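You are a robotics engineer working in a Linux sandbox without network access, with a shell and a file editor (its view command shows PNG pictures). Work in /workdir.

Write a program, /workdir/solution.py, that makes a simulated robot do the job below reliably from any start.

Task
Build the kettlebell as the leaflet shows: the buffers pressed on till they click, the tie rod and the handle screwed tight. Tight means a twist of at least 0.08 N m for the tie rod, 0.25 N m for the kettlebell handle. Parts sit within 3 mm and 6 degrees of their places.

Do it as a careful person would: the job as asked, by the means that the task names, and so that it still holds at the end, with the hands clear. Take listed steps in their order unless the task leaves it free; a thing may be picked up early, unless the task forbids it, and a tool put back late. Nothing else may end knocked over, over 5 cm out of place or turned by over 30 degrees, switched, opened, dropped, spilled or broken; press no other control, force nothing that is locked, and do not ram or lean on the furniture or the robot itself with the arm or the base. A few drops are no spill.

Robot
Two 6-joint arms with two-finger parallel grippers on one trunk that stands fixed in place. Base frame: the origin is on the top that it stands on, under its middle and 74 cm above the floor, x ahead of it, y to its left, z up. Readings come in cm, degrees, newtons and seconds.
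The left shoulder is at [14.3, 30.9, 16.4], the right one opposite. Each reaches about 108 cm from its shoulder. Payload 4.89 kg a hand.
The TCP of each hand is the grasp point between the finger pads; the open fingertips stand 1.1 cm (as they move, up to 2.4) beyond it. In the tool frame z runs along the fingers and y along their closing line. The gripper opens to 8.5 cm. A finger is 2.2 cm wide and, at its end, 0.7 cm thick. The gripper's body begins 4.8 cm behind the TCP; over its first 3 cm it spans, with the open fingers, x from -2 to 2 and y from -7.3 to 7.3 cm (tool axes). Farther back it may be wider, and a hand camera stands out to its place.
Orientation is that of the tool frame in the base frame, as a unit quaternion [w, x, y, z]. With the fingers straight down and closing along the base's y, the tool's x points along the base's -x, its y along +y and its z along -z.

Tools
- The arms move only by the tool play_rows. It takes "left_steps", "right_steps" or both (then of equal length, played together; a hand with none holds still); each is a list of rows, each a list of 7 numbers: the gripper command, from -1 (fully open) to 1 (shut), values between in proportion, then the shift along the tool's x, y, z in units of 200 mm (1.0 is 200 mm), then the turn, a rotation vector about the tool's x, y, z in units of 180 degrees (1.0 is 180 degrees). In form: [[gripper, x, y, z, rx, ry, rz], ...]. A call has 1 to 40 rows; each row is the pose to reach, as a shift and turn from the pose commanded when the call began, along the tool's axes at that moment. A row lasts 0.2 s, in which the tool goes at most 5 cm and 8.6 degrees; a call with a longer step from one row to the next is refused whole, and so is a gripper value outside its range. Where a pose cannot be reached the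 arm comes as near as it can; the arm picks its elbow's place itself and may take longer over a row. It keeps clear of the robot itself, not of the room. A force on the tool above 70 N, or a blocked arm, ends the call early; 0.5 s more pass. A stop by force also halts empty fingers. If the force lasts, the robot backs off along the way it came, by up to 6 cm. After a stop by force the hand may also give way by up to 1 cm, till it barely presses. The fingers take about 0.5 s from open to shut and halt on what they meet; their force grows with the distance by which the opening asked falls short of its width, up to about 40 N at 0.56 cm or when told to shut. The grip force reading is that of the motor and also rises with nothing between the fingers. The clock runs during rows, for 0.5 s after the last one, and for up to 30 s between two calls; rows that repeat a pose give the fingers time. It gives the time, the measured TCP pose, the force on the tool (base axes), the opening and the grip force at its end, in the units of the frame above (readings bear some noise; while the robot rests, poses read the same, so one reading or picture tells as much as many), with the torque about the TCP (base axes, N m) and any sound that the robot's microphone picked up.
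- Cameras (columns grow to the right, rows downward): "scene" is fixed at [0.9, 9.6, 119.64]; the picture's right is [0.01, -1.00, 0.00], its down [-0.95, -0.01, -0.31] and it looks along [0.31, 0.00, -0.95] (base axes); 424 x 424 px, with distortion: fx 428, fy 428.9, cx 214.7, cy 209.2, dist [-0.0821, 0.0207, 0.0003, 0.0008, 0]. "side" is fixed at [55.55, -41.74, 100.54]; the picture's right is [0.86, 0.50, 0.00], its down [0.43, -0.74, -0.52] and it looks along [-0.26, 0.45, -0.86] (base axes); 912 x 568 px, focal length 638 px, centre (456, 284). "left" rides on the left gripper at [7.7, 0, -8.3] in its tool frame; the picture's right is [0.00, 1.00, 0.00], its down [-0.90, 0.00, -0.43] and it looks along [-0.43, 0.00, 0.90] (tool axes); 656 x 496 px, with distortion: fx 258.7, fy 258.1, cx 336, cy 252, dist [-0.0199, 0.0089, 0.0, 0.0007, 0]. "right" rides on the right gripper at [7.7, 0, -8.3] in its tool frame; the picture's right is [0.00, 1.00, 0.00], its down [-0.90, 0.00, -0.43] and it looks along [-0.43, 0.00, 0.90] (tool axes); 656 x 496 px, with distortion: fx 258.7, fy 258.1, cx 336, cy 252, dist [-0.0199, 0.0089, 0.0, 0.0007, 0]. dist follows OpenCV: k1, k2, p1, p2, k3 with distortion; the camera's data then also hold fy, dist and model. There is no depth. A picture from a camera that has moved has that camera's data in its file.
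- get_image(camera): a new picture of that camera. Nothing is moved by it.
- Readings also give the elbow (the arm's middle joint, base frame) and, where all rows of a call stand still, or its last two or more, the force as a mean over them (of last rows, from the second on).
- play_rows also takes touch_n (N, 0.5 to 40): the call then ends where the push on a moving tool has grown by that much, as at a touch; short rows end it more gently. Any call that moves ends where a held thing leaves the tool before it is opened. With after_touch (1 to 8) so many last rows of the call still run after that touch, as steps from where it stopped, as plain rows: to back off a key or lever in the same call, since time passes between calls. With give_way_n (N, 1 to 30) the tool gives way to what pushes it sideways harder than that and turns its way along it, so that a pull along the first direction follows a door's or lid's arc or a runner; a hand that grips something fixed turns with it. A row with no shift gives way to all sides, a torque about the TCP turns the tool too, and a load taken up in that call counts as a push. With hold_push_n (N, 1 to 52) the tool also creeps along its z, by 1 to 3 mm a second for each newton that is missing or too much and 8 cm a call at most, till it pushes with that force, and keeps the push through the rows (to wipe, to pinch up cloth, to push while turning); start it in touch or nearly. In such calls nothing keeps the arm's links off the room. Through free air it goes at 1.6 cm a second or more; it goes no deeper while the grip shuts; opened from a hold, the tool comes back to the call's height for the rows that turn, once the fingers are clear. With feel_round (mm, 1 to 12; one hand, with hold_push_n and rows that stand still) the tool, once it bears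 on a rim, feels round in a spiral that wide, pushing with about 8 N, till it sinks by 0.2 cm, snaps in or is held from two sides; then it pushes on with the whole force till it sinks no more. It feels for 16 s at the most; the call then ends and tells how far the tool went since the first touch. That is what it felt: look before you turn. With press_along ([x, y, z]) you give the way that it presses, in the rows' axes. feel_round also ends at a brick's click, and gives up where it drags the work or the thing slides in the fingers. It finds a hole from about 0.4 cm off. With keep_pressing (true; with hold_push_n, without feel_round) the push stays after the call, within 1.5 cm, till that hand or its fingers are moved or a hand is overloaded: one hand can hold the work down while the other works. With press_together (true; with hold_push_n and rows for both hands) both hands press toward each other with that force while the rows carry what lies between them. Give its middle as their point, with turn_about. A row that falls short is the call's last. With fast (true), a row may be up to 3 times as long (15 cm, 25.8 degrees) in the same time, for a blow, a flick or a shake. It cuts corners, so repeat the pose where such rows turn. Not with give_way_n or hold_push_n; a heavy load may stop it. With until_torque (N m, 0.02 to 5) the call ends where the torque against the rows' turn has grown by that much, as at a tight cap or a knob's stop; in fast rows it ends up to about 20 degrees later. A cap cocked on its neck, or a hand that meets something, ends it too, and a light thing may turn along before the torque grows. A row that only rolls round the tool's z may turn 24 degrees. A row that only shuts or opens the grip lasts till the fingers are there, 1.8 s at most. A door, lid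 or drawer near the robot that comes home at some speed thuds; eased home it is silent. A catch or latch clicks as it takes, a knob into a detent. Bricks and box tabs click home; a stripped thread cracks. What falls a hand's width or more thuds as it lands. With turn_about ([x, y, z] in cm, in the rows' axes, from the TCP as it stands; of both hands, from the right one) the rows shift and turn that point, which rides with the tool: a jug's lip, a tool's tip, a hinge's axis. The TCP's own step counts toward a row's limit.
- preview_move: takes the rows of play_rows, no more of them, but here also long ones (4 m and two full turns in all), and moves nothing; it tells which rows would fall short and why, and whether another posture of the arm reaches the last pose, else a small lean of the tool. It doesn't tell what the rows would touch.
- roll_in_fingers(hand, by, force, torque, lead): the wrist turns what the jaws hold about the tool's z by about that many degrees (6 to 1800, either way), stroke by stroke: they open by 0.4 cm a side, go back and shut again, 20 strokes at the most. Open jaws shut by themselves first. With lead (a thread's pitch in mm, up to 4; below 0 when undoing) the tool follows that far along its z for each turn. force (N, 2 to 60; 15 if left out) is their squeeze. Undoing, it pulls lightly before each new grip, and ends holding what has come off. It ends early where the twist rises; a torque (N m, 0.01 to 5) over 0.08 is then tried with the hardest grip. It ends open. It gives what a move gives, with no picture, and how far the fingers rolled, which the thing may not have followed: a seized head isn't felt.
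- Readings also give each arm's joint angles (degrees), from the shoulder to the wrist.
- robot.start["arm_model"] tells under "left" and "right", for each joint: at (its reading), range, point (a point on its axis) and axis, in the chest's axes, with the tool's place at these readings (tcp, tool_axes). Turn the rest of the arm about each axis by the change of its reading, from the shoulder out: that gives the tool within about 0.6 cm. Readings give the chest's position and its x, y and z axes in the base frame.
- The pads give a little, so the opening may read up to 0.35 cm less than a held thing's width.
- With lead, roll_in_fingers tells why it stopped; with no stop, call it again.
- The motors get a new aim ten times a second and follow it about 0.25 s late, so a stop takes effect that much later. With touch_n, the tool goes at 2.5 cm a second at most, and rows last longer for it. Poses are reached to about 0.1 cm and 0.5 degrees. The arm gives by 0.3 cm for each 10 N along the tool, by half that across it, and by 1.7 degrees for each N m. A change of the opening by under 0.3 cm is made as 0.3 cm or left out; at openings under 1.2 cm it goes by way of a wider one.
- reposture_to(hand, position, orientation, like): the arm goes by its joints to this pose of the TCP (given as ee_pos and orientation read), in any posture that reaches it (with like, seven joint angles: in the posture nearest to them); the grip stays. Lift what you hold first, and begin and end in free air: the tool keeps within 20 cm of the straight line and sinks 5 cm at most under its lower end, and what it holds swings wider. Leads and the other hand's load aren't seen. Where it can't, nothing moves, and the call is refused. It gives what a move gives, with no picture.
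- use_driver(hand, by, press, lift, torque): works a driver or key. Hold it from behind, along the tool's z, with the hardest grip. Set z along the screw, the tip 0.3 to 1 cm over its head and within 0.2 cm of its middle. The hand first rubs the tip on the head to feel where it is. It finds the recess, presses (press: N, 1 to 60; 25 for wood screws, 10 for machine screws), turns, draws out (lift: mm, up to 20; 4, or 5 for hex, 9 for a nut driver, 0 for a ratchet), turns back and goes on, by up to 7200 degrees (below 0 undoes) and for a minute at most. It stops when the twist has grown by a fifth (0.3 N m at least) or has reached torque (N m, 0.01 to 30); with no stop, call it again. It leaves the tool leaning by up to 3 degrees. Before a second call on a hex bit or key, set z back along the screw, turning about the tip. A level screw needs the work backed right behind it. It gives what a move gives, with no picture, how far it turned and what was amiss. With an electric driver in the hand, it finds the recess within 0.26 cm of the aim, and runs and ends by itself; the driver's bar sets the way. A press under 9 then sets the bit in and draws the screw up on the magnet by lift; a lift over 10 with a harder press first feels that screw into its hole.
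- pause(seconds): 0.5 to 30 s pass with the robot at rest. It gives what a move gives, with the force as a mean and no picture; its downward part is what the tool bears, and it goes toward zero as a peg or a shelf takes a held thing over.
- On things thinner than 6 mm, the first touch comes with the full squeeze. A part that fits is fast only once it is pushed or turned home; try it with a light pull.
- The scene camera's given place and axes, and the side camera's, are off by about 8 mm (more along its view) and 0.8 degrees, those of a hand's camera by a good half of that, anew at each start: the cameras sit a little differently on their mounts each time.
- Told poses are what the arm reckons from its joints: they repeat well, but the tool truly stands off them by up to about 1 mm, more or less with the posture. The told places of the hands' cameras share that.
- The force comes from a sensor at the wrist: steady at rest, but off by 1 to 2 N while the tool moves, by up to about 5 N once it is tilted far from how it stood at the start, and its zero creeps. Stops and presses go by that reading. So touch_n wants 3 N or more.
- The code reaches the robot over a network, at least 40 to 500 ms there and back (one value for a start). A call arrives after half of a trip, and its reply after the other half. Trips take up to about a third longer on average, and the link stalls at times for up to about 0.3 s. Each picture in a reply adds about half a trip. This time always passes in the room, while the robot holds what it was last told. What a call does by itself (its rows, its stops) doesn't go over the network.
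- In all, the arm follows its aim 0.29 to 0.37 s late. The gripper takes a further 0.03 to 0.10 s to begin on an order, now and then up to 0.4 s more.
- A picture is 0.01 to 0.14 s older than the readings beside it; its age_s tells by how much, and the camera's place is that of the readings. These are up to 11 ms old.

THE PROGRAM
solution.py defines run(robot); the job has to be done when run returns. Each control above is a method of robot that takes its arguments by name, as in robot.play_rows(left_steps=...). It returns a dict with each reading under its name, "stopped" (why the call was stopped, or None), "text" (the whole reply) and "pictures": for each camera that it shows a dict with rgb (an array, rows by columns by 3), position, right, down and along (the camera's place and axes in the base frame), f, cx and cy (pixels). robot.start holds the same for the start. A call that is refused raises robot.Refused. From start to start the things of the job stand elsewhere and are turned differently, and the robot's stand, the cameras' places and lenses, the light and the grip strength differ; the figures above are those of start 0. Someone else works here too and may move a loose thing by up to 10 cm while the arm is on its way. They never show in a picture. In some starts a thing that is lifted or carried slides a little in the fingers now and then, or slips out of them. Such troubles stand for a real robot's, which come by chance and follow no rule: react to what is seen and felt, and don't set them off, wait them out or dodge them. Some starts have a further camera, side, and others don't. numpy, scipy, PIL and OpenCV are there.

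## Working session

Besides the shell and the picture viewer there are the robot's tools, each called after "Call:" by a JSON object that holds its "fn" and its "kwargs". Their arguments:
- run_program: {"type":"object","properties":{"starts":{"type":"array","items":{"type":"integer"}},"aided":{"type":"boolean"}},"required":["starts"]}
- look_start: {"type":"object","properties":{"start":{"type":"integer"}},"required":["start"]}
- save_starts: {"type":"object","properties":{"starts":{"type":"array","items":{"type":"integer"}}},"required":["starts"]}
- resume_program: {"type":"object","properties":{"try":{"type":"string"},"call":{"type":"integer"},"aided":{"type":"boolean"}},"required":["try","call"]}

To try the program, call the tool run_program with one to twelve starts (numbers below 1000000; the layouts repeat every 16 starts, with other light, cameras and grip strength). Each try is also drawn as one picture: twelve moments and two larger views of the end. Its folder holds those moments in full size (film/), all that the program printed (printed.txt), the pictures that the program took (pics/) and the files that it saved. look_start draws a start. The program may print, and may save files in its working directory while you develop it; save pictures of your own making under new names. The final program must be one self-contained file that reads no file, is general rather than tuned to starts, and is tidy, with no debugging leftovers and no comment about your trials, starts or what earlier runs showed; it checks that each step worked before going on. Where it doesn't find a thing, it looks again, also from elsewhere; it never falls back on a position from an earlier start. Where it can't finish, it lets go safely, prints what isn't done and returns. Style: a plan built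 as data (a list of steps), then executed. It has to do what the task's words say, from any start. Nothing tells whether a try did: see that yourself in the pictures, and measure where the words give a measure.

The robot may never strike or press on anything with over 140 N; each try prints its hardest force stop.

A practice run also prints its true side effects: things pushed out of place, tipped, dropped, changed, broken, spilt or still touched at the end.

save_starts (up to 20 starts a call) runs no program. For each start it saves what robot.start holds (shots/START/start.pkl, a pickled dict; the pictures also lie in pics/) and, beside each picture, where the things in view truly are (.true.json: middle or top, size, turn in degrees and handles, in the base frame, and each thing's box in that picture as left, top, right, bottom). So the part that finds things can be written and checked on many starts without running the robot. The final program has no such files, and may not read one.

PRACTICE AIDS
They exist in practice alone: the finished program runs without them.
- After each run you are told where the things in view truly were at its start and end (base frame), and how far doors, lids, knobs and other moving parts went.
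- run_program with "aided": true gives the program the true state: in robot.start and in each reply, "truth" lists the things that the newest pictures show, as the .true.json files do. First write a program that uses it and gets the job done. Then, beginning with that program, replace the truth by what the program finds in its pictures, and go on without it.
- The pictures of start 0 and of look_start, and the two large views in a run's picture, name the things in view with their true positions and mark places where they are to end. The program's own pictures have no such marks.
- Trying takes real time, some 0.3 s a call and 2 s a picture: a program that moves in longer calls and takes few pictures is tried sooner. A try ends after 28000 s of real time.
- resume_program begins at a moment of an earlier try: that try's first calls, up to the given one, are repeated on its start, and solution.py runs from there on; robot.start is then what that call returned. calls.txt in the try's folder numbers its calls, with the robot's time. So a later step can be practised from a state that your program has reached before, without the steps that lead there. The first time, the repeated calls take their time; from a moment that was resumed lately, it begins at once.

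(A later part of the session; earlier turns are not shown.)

Call:
{"fn": "run_program", "kwargs": {"starts": [95,96,97,98,99,100,101,102,103,104,105,106]}}

```text
start 95: the program ran to its end; ended at 1251 s after 567 calls; force stops 0; side effects: none; picture: runs/046_start95/film.png
truly, at the start (base frame, cm): kettlebell base middle [35.3, 10.7, 3.3], turned -90.0 degrees; weight carrier middle [40.2, 29.4, 2.8], turned -65.0 degrees; steel weight middle [37.1, 52.2, 3.8], turned -65.0 degrees; steel weight middle [15.4, 30.6, 3.8], turned 79.0 degrees; steel weight middle [29.4, 60.2, 3.8], turned -169.0 degrees; steel weight middle [44.0, 58.8, 3.8], turned 51.0 degrees; steel weight middle [48.7, 43.1, 3.8], turned -50.0 degrees; steel weight middle [28.6, 23.3, 3.8], turned 119.0 degrees; top shell middle [43.6, -24.4, 5.0], turned 122.0 degrees; rubber buffer middle [21.9, 40.1, 0.6], turned -145.0 degrees; rubber buffer middle [37.1, -5.6, 0.6], turned 81.0 degrees; rubber buffer middle [45.4, -2.3, 0.6], turned -164.0 degrees; rubber buffer middle [25.8, -1.3, 0.6], turned -145.0 degrees; rubber buffer middle [23.5, 5.0, 0.6], turned -17.0 degrees; rubber buffer middle [13.0, 8.7, 0.6], turned 37.0 degrees; tie rod middle [30.5, -3.5, 8.2], turned -90.0 degrees
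truly, at the end (base frame, cm): kettlebell base middle [35.4, 10.8, 3.3], turned -91.0 degrees; weight carrier middle [35.4, 10.8, 5.2], turned -91.0 degrees; steel weight middle [31.8, 12.8, 6.2], turned 177.0 degrees; steel weight middle [31.8, 8.7, 6.2], turned 116.0 degrees; steel weight middle [35.3, 6.7, 6.2], turned 50.0 degrees; steel weight middle [38.9, 12.8, 6.2], turned -135.0 degrees; steel weight middle [35.4, 14.8, 6.2], turned -164.0 degrees; top shell middle [35.3, 10.7, 10.9], turned -135.0 degrees; rubber buffer middle [35.3, 6.7, 9.9], turned -85.0 degrees; rubber buffer middle [31.8, 8.7, 9.9], turned 170.0 degrees; rubber buffer middle [38.9, 12.8, 9.9], turned 136.0 degrees; rubber buffer middle [38.9, 8.7, 9.9], turned -43.0 degrees; rubber buffer middle [31.8, 12.8, 9.9], turned -18.0 degrees; rubber buffer middle [35.4, 14.8, 9.9], turned 36.0 degrees; tie rod middle [35.4, 10.8, 9.2], turned -86.0 degrees; kettlebell handle middle [35.4, 10.8, 21.5], turned 22.0 degrees
Trying again: the buffer is not seen at the fingertips
The kettlebell is built.
calls 567 cpu 52

start 96: the program ran to its end; ended at 1458 s after 576 calls; force stops 0; side effects: none; picture: runs/046_start96/film.png
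truly, at the start (base frame, cm): kettlebell base middle [28.9, 9.8, 3.3], turned 11.0 degrees; weight carrier middle [35.7, 37.5, 2.8], turned -114.0 degrees; steel weight middle [9.7, 13.5, 3.8], turned -171.0 degrees; steel weight middle [7.4, 28.4, 3.8], turned -151.0 degrees; steel weight middle [21.2, 46.7, 3.8], turned -27.0 degrees; steel weight middle [33.4, 49.7, 3.8], turned 128.0 degrees; steel weight middle [25.1, 24.8, 3.8], turned -177.0 degrees; steel weight middle [38.6, 56.5, 3.8], turned -100.0 degrees; top shell middle [36.4, -18.4, 5.0], turned -88.0 degrees; rubber buffer middle [43.0, 17.4, 0.6], turned 137.0 degrees; rubber buffer middle [19.0, -8.2, 0.6], turned -120.0 degrees; rubber buffer middle [37.5, -4.5, 0.6], turned 34.0 degrees; rubber buffer middle [12.5, -2.8, 0.6], turned 15.0 degrees; rubber buffer middle [13.8, 4.4, 0.6], turned -145.0 degrees; rubber buffer middle [44.9, 6.4, 0.6], turned -37.0 degrees; tie rod middle [30.5, -3.5, 8.2], turned -90.0 degrees
truly, at the end (base frame, cm): kettlebell base middle [28.9, 9.8, 3.3], turned 11.0 degrees; weight carrier middle [28.9, 9.8, 5.2], turned -109.0 degrees; steel weight middle [32.9, 10.6, 6.2], turned -69.0 degrees; steel weight middle [31.6, 6.7, 6.2], turned 161.0 degrees; steel weight middle [27.6, 5.9, 6.2], turned 0.0 degrees; steel weight middle [24.9, 9.0, 6.2], turned 54.0 degrees; steel weight middle [30.2, 13.7, 6.2], turned 60.0 degrees; steel weight middle [26.2, 12.9, 6.2], turned 124.0 degrees; top shell middle [29.0, 9.8, 10.9], turned -106.0 degrees; rubber buffer middle [32.9, 10.6, 9.9], turned -167.0 degrees; rubber buffer middle [30.2, 13.7, 9.9], turned -18.0 degrees; rubber buffer middle [24.9, 9.0, 9.9], turned 106.0 degrees; rubber buffer middle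 [31.6, 6.7, 9.9], turned -47.0 degrees; rubber buffer middle [27.6, 5.9, 9.9], turned 107.0 degrees; rubber buffer middle [26.2, 12.9, 9.9], turned -26.0 degrees; tie rod middle [28.9, 9.8, 9.2], turned -64.0 degrees
The kettlebell is built.
calls 576 cpu 52

start 97: the program ran to its end; ended at 1518 s after 659 calls; force stops 0; side effects: none; picture: runs/046_start97/film.png
truly, at the start (base frame, cm): kettlebell base middle [38.0, 4.0, 3.3], turned -75.0 degrees; weight carrier middle [39.3, 22.7, 2.8], turned -84.0 degrees; steel weight middle [38.5, 56.4, 3.8], turned 38.0 degrees; steel weight middle [49.5, 40.4, 3.8], turned -144.0 degrees; steel weight middle [26.7, 20.4, 3.8], turned 114.0 degrees; steel weight middle [43.7, 47.8, 3.8], turned -131.0 degrees; steel weight middle [31.0, 47.0, 3.8], turned 157.0 degrees; steel weight middle [12.2, 8.9, 3.8], turned 105.0 degrees; top shell middle [38.5, -22.7, 5.0], turned -119.0 degrees; rubber buffer middle [28.2, 34.7, 0.6], turned 148.0 degrees; rubber buffer middle [10.3, 18.0, 0.6], turned -119.0 degrees; rubber buffer middle [18.9, 8.0, 0.6], turned -132.0 degrees; rubber buffer middle [18.5, -3.2, 0.6], turned 151.0 degrees; rubber buffer middle [5.4, -17.8, 0.6], turned -116.0 degrees; rubber buffer middle [22.6, -31.9, 0.6], turned 157.0 degrees; tie rod middle [30.5, -8.5, 8.2], turned -90.0 degrees
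truly, at the end (base frame, cm): kettlebell base middle [37.9, 4.0, 3.3], turned -74.0 degrees; weight carrier middle [37.9, 4.0, 5.2], turned -74.0 degrees; steel weight middle [41.9, 3.1, 6.2], turned -79.0 degrees; steel weight middle [40.7, 7.0, 6.2], turned 114.0 degrees; steel weight middle [33.9, 5.1, 6.2], turned -170.0 degrees; steel weight middle [35.0, 1.2, 6.2], turned -175.0 degrees; steel weight middle [39.0, 0.1, 6.2], turned -7.0 degrees; steel weight middle [36.8, 8.0, 6.2], turned 50.0 degrees; top shell middle [38.0, 4.0, 10.9], turned -88.0 degrees; rubber buffer middle [41.9, 3.1, 9.9], turned 3.0 degrees; rubber buffer middle [35.0, 1.2, 9.9], turned 164.0 degrees; rubber buffer middle [36.8, 8.0, 9.9], turned -42.0 degrees; rubber buffer middle [40.7, 7.0, 9.9], turned -117.0 degrees; rubber buffer middle [33.9, 5.1, 9.9], turned 112.0 degrees; tie rod middle [37.9, 4.0, 9.2], turned -89.0 degrees; kettlebell handle middle [37.9, 4.0, 21.5], turned -163.0 degrees
Trying again: the buffer is not seen at the fingertips
Trying again: the buffer has moved a little
Trying again: the buffer is not seen at the fingertips
Trying again: the buffer is the other way round
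The kettlebell is built.
calls 659 cpu 57

start 98: the simulator could not run this start; take another

start 99: the program ran to its end; ended at 1196 s after 528 calls; force stops 0; side effects: none; picture: runs/046_start99/film.png
truly, at the start (base frame, cm): kettlebell base middle [36.9, -6.6, 3.3], turned -93.0 degrees; weight carrier middle [36.1, 12.5, 2.8], turned -19.0 degrees; steel weight middle [25.5, 31.3, 3.8], turned -64.0 degrees; steel weight middle [19.2, -0.6, 3.8], turned 114.0 degrees; steel weight middle [25.2, 46.7, 3.8], turned 55.0 degrees; steel weight middle [9.4, -6.2, 3.8], turned -149.0 degrees; steel weight middle [23.5, 23.4, 3.8], turned 44.0 degrees; steel weight middle [45.8, 33.3, 3.8], turned -57.0 degrees; top shell middle [41.5, -30.0, 5.0], turned -90.0 degrees; rubber buffer middle [16.6, -16.4, 0.6], turned -67.0 degrees; rubber buffer middle [17.2, -22.5, 0.6], turned -66.0 degrees; rubber buffer middle [17.7, -27.8, 0.6], turned -113.0 degrees; rubber buffer middle [22.8, -20.0, 0.6], turned -2.0 degrees; rubber buffer middle [24.5, -12.0, 0.6], turned 179.0 degrees; rubber buffer middle [28.9, -30.4, 0.6], turned -154.0 degrees; tie rod middle [30.5, -18.5, 8.2], turned -90.0 degrees
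truly, at the end (base frame, cm): kettlebell base middle [36.8, -6.6, 3.3], turned -93.0 degrees; weight carrier middle [36.7, -6.6, 5.2], turned -33.0 degrees; steel weight middle [40.4, -4.7, 6.2], turned 52.0 degrees; steel weight middle [36.5, -10.6, 6.2], turned -77.0 degrees; steel weight middle [37.0, -2.5, 6.2], turned -55.0 degrees; top shell middle [36.8, -6.6, 10.9], turned -93.0 degrees; rubber buffer middle [37.0, -2.5, 9.9], turned 6.0 degrees; rubber buffer middle [33.1, -8.4, 9.9], turned 8.0 degrees; rubber buffer middle [33.4, -4.4, 9.9], turned -161.0 degrees; rubber buffer middle [36.5, -10.6, 9.9], turned 43.0 degrees; rubber buffer middle [40.2, -8.8, 9.9], turned 179.0 degrees; rubber buffer middle [40.4, -4.7, 9.9], turned 145.0 degrees; tie rod middle [36.8, -6.6, 9.2], turned -69.0 degrees; kettlebell handle middle [36.8, -6.6, 21.5], turned 78.0 degrees; leaflet middle [61.1, -6.7, 13.3], turned -89.0 degrees
The kettlebell is built.
calls 528 cpu 38

start 100: the program ran to its end; ended at 1562 s after 617 calls; force stops 0; side effects: none; picture: runs/046_start100/film.png
truly, at the start (base frame, cm): kettlebell base middle [39.9, 8.2, 3.3], turned -98.0 degrees; weight carrier middle [29.0, 40.7, 2.8], turned 97.0 degrees; steel weight middle [52.3, 40.6, 3.8], turned -36.0 degrees; steel weight middle [18.6, 28.0, 3.8], turned 150.0 degrees; steel weight middle [37.9, 54.7, 3.8], turned 38.0 degrees; steel weight middle [52.8, 52.6, 3.8], turned -158.0 degrees; steel weight middle [26.5, 14.2, 3.8], turned 142.0 degrees; steel weight middle [24.7, 2.1, 3.8], turned -12.0 degrees; top shell middle [33.7, -17.9, 5.0], turned -178.0 degrees; rubber buffer middle [3.5, 7.5, 0.6], turned 101.0 degrees; rubber buffer middle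 [14.9, -14.5, 0.6], turned 179.0 degrees; rubber buffer middle [46.0, -4.8, 0.6], turned -124.0 degrees; rubber buffer middle [27.9, 28.7, 0.6], turned -86.0 degrees; rubber buffer middle [14.6, 5.6, 0.6], turned 166.0 degrees; rubber buffer middle [19.4, -21.9, 0.6], turned 176.0 degrees; tie rod middle [30.5, -3.5, 8.2], turned -90.0 degrees
truly, at the end (base frame, cm): kettlebell base middle [40.0, 8.2, 3.3], turned -98.0 degrees; weight carrier middle [40.0, 8.3, 5.2], turned 82.0 degrees; steel weight middle [36.7, 10.8, 6.2], turned -25.0 degrees; steel weight middle [39.4, 4.2, 6.2], turned 31.0 degrees; steel weight middle [36.2, 6.7, 6.2], turned 75.0 degrees; steel weight middle [43.8, 9.8, 6.2], turned 46.0 degrees; steel weight middle [43.2, 5.7, 6.2], turned -45.0 degrees; top shell middle [40.0, 8.3, 10.9], turned 157.0 degrees; rubber buffer middle [43.2, 5.7, 9.9], turned -59.0 degrees; rubber buffer middle [40.5, 12.3, 9.9], turned 173.0 degrees; rubber buffer middle [39.4, 4.2, 9.9], turned -83.0 degrees; rubber buffer middle [43.8, 9.8, 9.9], turned -33.0 degrees; rubber buffer middle [36.2, 6.7, 9.9], turned -156.0 degrees; rubber buffer middle [36.7, 10.8, 9.9], turned -104.0 degrees; tie rod middle [40.0, 8.2, 9.2], turned -168.0 degrees; kettlebell handle middle [40.0, 8.2, 21.5], turned -150.0 degrees
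Trying again: the tie rod does not go into its seat
Trying again: the tie rod does not go into its seat
Trying again: the tie rod does not go into its seat
The kettlebell is built.
calls 617 cpu 39

start 101: the program ran to its end; ended at 1164 s after 543 calls; force stops 0; side effects: none; picture: runs/046_start101/film.png
truly, at the start (base frame, cm): kettlebell base middle [34.8, -2.5, 3.3], turned -2.0 degrees; weight carrier middle [38.3, 18.0, 2.8], turned 16.0 degrees; steel weight middle [52.5, 32.8, 3.8], turned 100.0 degrees; steel weight middle [17.5, 6.4, 3.8], turned 102.0 degrees; steel weight middle [46.2, 49.1, 3.8], turned -21.0 degrees; steel weight middle [38.9, 43.7, 3.8], turned 102.0 degrees; steel weight middle [34.3, 35.2, 3.8], turned 171.0 degrees; steel weight middle [23.0, -22.0, 3.8], turned -112.0 degrees; top shell middle [41.5, -25.0, 5.0], turned -90.0 degrees; rubber buffer middle [15.6, 26.3, 0.6], turned 89.0 degrees; rubber buffer middle [5.5, 8.2, 0.6], turned 7.0 degrees; rubber buffer middle [22.4, -1.3, 0.6], turned 103.0 degrees; rubber buffer middle [15.6, -25.0, 0.6], turned -134.0 degrees; rubber buffer middle [19.2, -9.2, 0.6], turned 112.0 degrees; rubber buffer middle [23.3, -34.7, 0.6], turned -79.0 degrees; tie rod middle [30.5, -13.5, 8.2], turned -90.0 degrees
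truly, at the end (base frame, cm): kettlebell base middle [34.8, -2.5, 3.3], turned -2.0 degrees; weight carrier middle [34.8, -2.5, 5.2], turned -2.0 degrees; steel weight middle [37.0, 1.0, 6.2], turned -19.0 degrees; steel weight middle [32.9, 1.1, 6.2], turned -169.0 degrees; steel weight middle [36.8, -6.1, 6.2], turned -68.0 degrees; steel weight middle [32.7, -6.0, 6.2], turned 72.0 degrees; steel weight middle [30.7, -2.4, 6.2], turned 52.0 degrees; steel weight middle [39.0, -2.7, 6.2], turned -21.0 degrees; top shell middle [34.9, -2.5, 10.9], turned -92.0 degrees; rubber buffer middle [32.9, 1.1, 9.9], turned 101.0 degrees; rubber buffer middle [36.8, -6.1, 9.9], turned 18.0 degrees; rubber buffer middle [37.0, 1.0, 9.9], turned 179.0 degrees; rubber buffer middle [39.0, -2.7, 9.9], turned -173.0 degrees; rubber buffer middle [30.7, -2.4, 9.9], turned -65.0 degrees; tie rod middle [34.8, -2.5, 9.2], turned -104.0 degrees; kettlebell handle middle [34.8, -2.5, 21.5], turned -74.0 degrees
The kettlebell is built.
calls 543 cpu 42

start 102: the program ran to its end; ended at 1262 s after 609 calls; force stops 0; side effects: none; picture: runs/046_start102/film.png
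truly, at the start (base frame, cm): kettlebell base middle [29.4, -7.2, 3.3], turned -91.0 degrees; weight carrier middle [31.6, 10.6, 2.8], turned -180.0 degrees; steel weight middle [18.6, 38.9, 3.8], turned -122.0 degrees; steel weight middle [11.4, -4.4, 3.8], turned -88.0 degrees; steel weight middle [47.5, 22.3, 3.8], turned 156.0 degrees; steel weight middle [21.7, 24.2, 3.8], turned -64.0 degrees; steel weight middle [10.6, 29.3, 3.8], turned -113.0 degrees; steel weight middle [18.0, 9.0, 3.8], turned 160.0 degrees; top shell middle [36.5, -30.0, 5.0], turned -90.0 degrees; rubber buffer middle [9.1, 8.7, 0.6], turned 61.0 degrees; rubber buffer middle [18.2, -20.6, 0.6], turned 51.0 degrees; rubber buffer middle [17.8, -5.4, 0.6], turned -167.0 degrees; rubber buffer middle [0.1, -19.8, 0.6], turned 54.0 degrees; rubber buffer middle [17.9, -25.7, 0.6], turned -141.0 degrees; rubber buffer middle [5.9, -19.2, 0.6], turned -77.0 degrees; tie rod middle [25.5, -18.5, 8.2], turned -90.0 degrees
truly, at the end (base frame, cm): kettlebell base middle [29.4, -7.2, 3.3], turned -91.0 degrees; steel weight middle [33.0, -9.3, 6.2], turned 149.0 degrees; steel weight middle [25.9, -9.2, 6.2], turned -100.0 degrees; steel weight middle [26.0, -5.1, 6.2], turned 125.0 degrees; steel weight middle [29.6, -3.1, 6.2], turned -64.0 degrees; steel weight middle [29.4, -11.3, 6.2], turned 128.0 degrees; steel weight middle [33.0, -5.2, 6.2], turned 99.0 degrees; top shell middle [29.4, -7.1, 10.9], turned -78.0 degrees; rubber buffer middle [25.9, -9.2, 9.9], turned -43.0 degrees; rubber buffer middle [29.6, -3.1, 9.9], turned -90.0 degrees; tie rod middle [29.4, -7.2, 9.2], turned -86.0 degrees; kettlebell handle middle [29.4, -7.2, 21.5], turned 103.0 degrees
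The kettlebell is built.
calls 609 cpu 56

start 103: the program ran to its end; ended at 1161 s after 528 calls; force stops 0; side effects: none; picture: runs/046_start103/film.png
truly, at the start (base frame, cm): kettlebell base middle [27.6, -5.6, 3.3], turned -85.0 degrees; weight carrier middle [26.2, 19.1, 2.8], turned -170.0 degrees; steel weight middle [20.7, 30.6, 3.8], turned -20.0 degrees; steel weight middle [11.6, 27.7, 3.8], turned -93.0 degrees; steel weight middle [33.4, 7.0, 3.8], turned 179.0 degrees; steel weight middle [51.7, 21.9, 3.8], turned 155.0 degrees; steel weight middle [47.6, 36.8, 3.8], turned 75.0 degrees; steel weight middle [9.6, 7.7, 3.8], turned 160.0 degrees; top shell middle [35.4, -30.6, 5.0], turned -96.0 degrees; rubber buffer middle [15.4, 8.0, 0.6], turned -166.0 degrees; rubber buffer middle [41.2, -17.0, 0.6], turned -167.0 degrees; rubber buffer middle [8.6, 17.7, 0.6], turned -77.0 degrees; rubber buffer middle [41.2, -0.8, 0.6], turned -152.0 degrees; rubber buffer middle [1.4, -12.9, 0.6], turned 147.0 degrees; rubber buffer middle [23.1, -35.8, 0.6], turned -66.0 degrees; tie rod middle [25.5, -18.5, 8.2], turned -90.0 degrees
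truly, at the end (base frame, cm): kettlebell base middle [27.6, -5.6, 3.3], turned -85.0 degrees; weight carrier middle [27.6, -5.6, 5.2], turned 155.0 degrees; steel weight middle [27.2, -1.5, 6.2], turned -114.0 degrees; steel weight middle [31.3, -7.3, 6.2], turned 167.0 degrees; steel weight middle [30.9, -3.2, 6.2], turned -102.0 degrees; steel weight middle [24.2, -8.0, 6.2], turned 40.0 degrees; steel weight middle [27.9, -9.7, 6.2], turned 81.0 degrees; steel weight middle [23.9, -3.9, 6.2], turned 151.0 degrees; top shell middle [27.6, -5.6, 10.9], turned -91.0 degrees; rubber buffer middle [30.9, -3.2, 9.9], turned -129.0 degrees; rubber buffer middle [24.2, -8.0, 9.9], turned -69.0 degrees; rubber buffer middle [27.2, -1.5, 9.9], turned -28.0 degrees; rubber buffer middle [31.3, -7.3, 9.9], turned 108.0 degrees; rubber buffer middle [23.9, -3.9, 9.9], turned 1.0 degrees; rubber buffer middle [27.9, -9.7, 9.9], turned -121.0 degrees; tie rod middle [27.6, -5.6, 9.2], turned -65.0 degrees
The kettlebell is built.
calls 528 cpu 40

start 104: the program ran to its end; ended at 1131 s after 561 calls; force stops 1, the hardest at 70 N; side effects: none; picture: runs/046_start104/film.png
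truly, at the start (base frame, cm): kettlebell base middle [33.8, 0.7, 3.3], turned 22.0 degrees; weight carrier middle [41.5, 19.9, 2.8], turned -91.0 degrees; steel weight middle [16.9, 9.6, 3.8], turned 31.0 degrees; steel weight middle [35.8, 36.6, 3.8], turned 43.0 degrees; steel weight middle [36.2, 30.2, 3.8], turned 125.0 degrees; steel weight middle [32.2, 42.9, 3.8], turned -132.0 degrees; steel weight middle [30.6, 20.7, 3.8], turned 125.0 degrees; steel weight middle [13.4, -1.8, 3.8], turned 164.0 degrees; top shell middle [40.4, -24.4, 5.0], turned -89.0 degrees; rubber buffer middle [16.7, 16.8, 0.6], turned -76.0 degrees; rubber buffer middle [25.1, -17.8, 0.6], turned 134.0 degrees; rubber buffer middle [28.0, -24.8, 0.6], turned -73.0 degrees; rubber buffer middle [7.8, -2.0, 0.6], turned 122.0 degrees; rubber buffer middle [27.8, 15.2, 0.6], turned 111.0 degrees; rubber buffer middle [9.9, -9.9, 0.6], turned -1.0 degrees; tie rod middle [30.5, -13.5, 8.2], turned -90.0 degrees
truly, at the end (base frame, cm): kettlebell base middle [33.8, 2.3, 3.3], turned -1.0 degrees; weight carrier middle [33.8, 2.3, 5.2], turned -121.0 degrees; steel weight middle [29.6, 2.5, 6.2], turned -59.0 degrees; steel weight middle [31.8, 6.0, 6.2], turned -13.0 degrees; steel weight middle [35.9, 5.9, 6.2], turned -13.0 degrees; steel weight middle [31.6, -1.2, 6.2], turned 122.0 degrees; steel weight middle [37.9, 2.3, 6.2], turned 175.0 degrees; steel weight middle [35.7, -1.3, 6.2], turned -159.0 degrees; top shell middle [33.9, 2.3, 10.9], turned -120.0 degrees; rubber buffer middle [31.8, 6.0, 9.9], turned -67.0 degrees; rubber buffer middle [31.6, -1.2, 9.9], turned 103.0 degrees; rubber buffer middle [35.9, 5.9, 9.9], turned -106.0 degrees; rubber buffer middle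 [35.7, -1.3, 9.9], turned -13.0 degrees; rubber buffer middle [37.9, 2.3, 9.9], turned 78.0 degrees; rubber buffer middle [29.6, 2.5, 9.9], turned 28.0 degrees; tie rod middle [33.8, 2.3, 9.2], turned -115.0 degrees
Trying again: the fingers missed the buffer
Trying again: the base is not where it was
The kettlebell is built.
calls 561 cpu 34

start 105: the program ran to its end; ended at 1347 s after 538 calls; force stops 0; side effects: none; picture: runs/046_start105/film.png
truly, at the start (base frame, cm): kettlebell base middle [34.1, -0.5, 3.3], turned -167.0 degrees; weight carrier middle [39.1, 20.4, 2.8], turned -95.0 degrees; steel weight middle [30.2, 32.9, 3.8], turned -140.0 degrees; steel weight middle [40.8, 43.4, 3.8], turned -20.0 degrees; steel weight middle [44.4, 35.1, 3.8], turned 68.0 degrees; steel weight middle [10.0, 16.4, 3.8], turned 54.0 degrees; steel weight middle [25.4, 40.7, 3.8], turned -52.0 degrees; steel weight middle [19.1, 10.7, 3.8], turned 179.0 degrees; top shell middle [41.5, -25.0, 5.0], turned -90.0 degrees; rubber buffer middle [47.8, 9.7, 0.6], turned -66.0 degrees; rubber buffer middle [37.9, -13.5, 0.6], turned -59.0 degrees; rubber buffer middle [14.1, -30.4, 0.6], turned 32.0 degrees; rubber buffer middle [28.9, 15.8, 0.6], turned -42.0 degrees; rubber buffer middle [20.3, -3.7, 0.6], turned 93.0 degrees; rubber buffer middle [24.6, -24.1, 0.6], turned -7.0 degrees; tie rod middle [30.5, -13.5, 8.2], turned -90.0 degrees
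truly, at the end (base frame, cm): kettlebell base middle [34.1, -0.5, 3.3], turned -167.0 degrees; weight carrier middle [34.2, -0.5, 5.2], turned -107.0 degrees; steel weight middle [30.2, -1.5, 6.2], turned 129.0 degrees; steel weight middle [33.0, -4.5, 6.2], turned -36.0 degrees; steel weight middle [38.1, 0.4, 6.2], turned -39.0 degrees; steel weight middle [35.4, 3.4, 6.2], turned 167.0 degrees; top shell middle [34.1, -0.4, 10.9], turned -107.0 degrees; rubber buffer middle [33.0, -4.5, 9.9], turned -84.0 degrees; rubber buffer middle [30.2, -1.5, 9.9], turned -93.0 degrees; rubber buffer middle [38.1, 0.4, 9.9], turned 16.0 degrees; rubber buffer middle [31.3, 2.5, 9.9], turned 84.0 degrees; rubber buffer middle [35.4, 3.4, 9.9], turned -41.0 degrees; tie rod middle [34.1, -0.5, 9.2], turned -76.0 degrees; kettlebell handle middle [34.1, -0.5, 21.5], turned 109.0 degrees
Trying again: the arm fell short
The kettlebell is built.
calls 538 cpu 35

start 106: the program ran to its end; ended at 1218 s after 546 calls; force stops 0; side effects: none; picture: runs/046_start106/film.png
truly, at the start (base frame, cm): kettlebell base middle [28.6, -3.3, 3.3], turned 17.0 degrees; weight carrier middle [37.9, 15.5, 2.8], turned -83.0 degrees; steel weight middle [20.7, 34.2, 3.8], turned 56.0 degrees; steel weight middle [22.5, 11.9, 3.8], turned 92.0 degrees; steel weight middle [41.8, 25.7, 3.8], turned 90.0 degrees; steel weight middle [30.1, 39.9, 3.8], turned -140.0 degrees; steel weight middle [28.3, 29.9, 3.8], turned -32.0 degrees; steel weight middle [15.8, 24.0, 3.8], turned -19.0 degrees; top shell middle [36.3, -28.6, 5.0], turned -90.0 degrees; rubber buffer middle [41.7, -14.4, 0.6], turned -88.0 degrees; rubber buffer middle [11.8, 6.7, 0.6],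 turned -46.0 degrees; rubber buffer middle [17.4, -21.7, 0.6], turned -161.0 degrees; rubber buffer middle [9.2, -18.5, 0.6], turned 116.0 degrees; rubber buffer middle [20.5, -29.7, 0.6], turned -66.0 degrees; rubber buffer middle [27.1, -45.1, 0.6], turned 140.0 degrees; tie rod middle [25.5, -18.5, 8.2], turned -90.0 degrees
truly, at the end (base frame, cm): kettlebell base middle [28.6, -3.3, 3.3], turned 17.0 degrees; weight carrier middle [28.6, -3.3, 5.2], turned -103.0 degrees; steel weight middle [31.6, -6.1, 6.2], turned 76.0 degrees; steel weight middle [29.5, 0.7, 6.2], turned 80.0 degrees; steel weight middle [32.5, -2.1, 6.2], turned -10.0 degrees; steel weight middle [27.7, -7.3, 6.2], turned -151.0 degrees; steel weight middle [24.7, -4.5, 6.2], turned -125.0 degrees; steel weight middle [25.6, -0.5, 6.2], turned 27.0 degrees; top shell middle [28.6, -3.4, 10.9], turned -31.0 degrees; rubber buffer middle [24.7, -4.5, 9.9], turned 2.0 degrees; rubber buffer middle [31.6, -6.1, 9.9], turned 179.0 degrees; rubber buffer middle [25.6, -0.5, 9.9], turned -69.0 degrees; rubber buffer middle [32.5, -2.1, 9.9], turned -146.0 degrees; rubber buffer middle [29.5, 0.7, 9.9], turned -19.0 degrees; rubber buffer middle [27.7, -7.3, 9.9], turned -178.0 degrees; tie rod middle [28.6, -3.3, 9.2], turned -58.0 degrees
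The kettlebell is built.
calls 546 cpu 39
```

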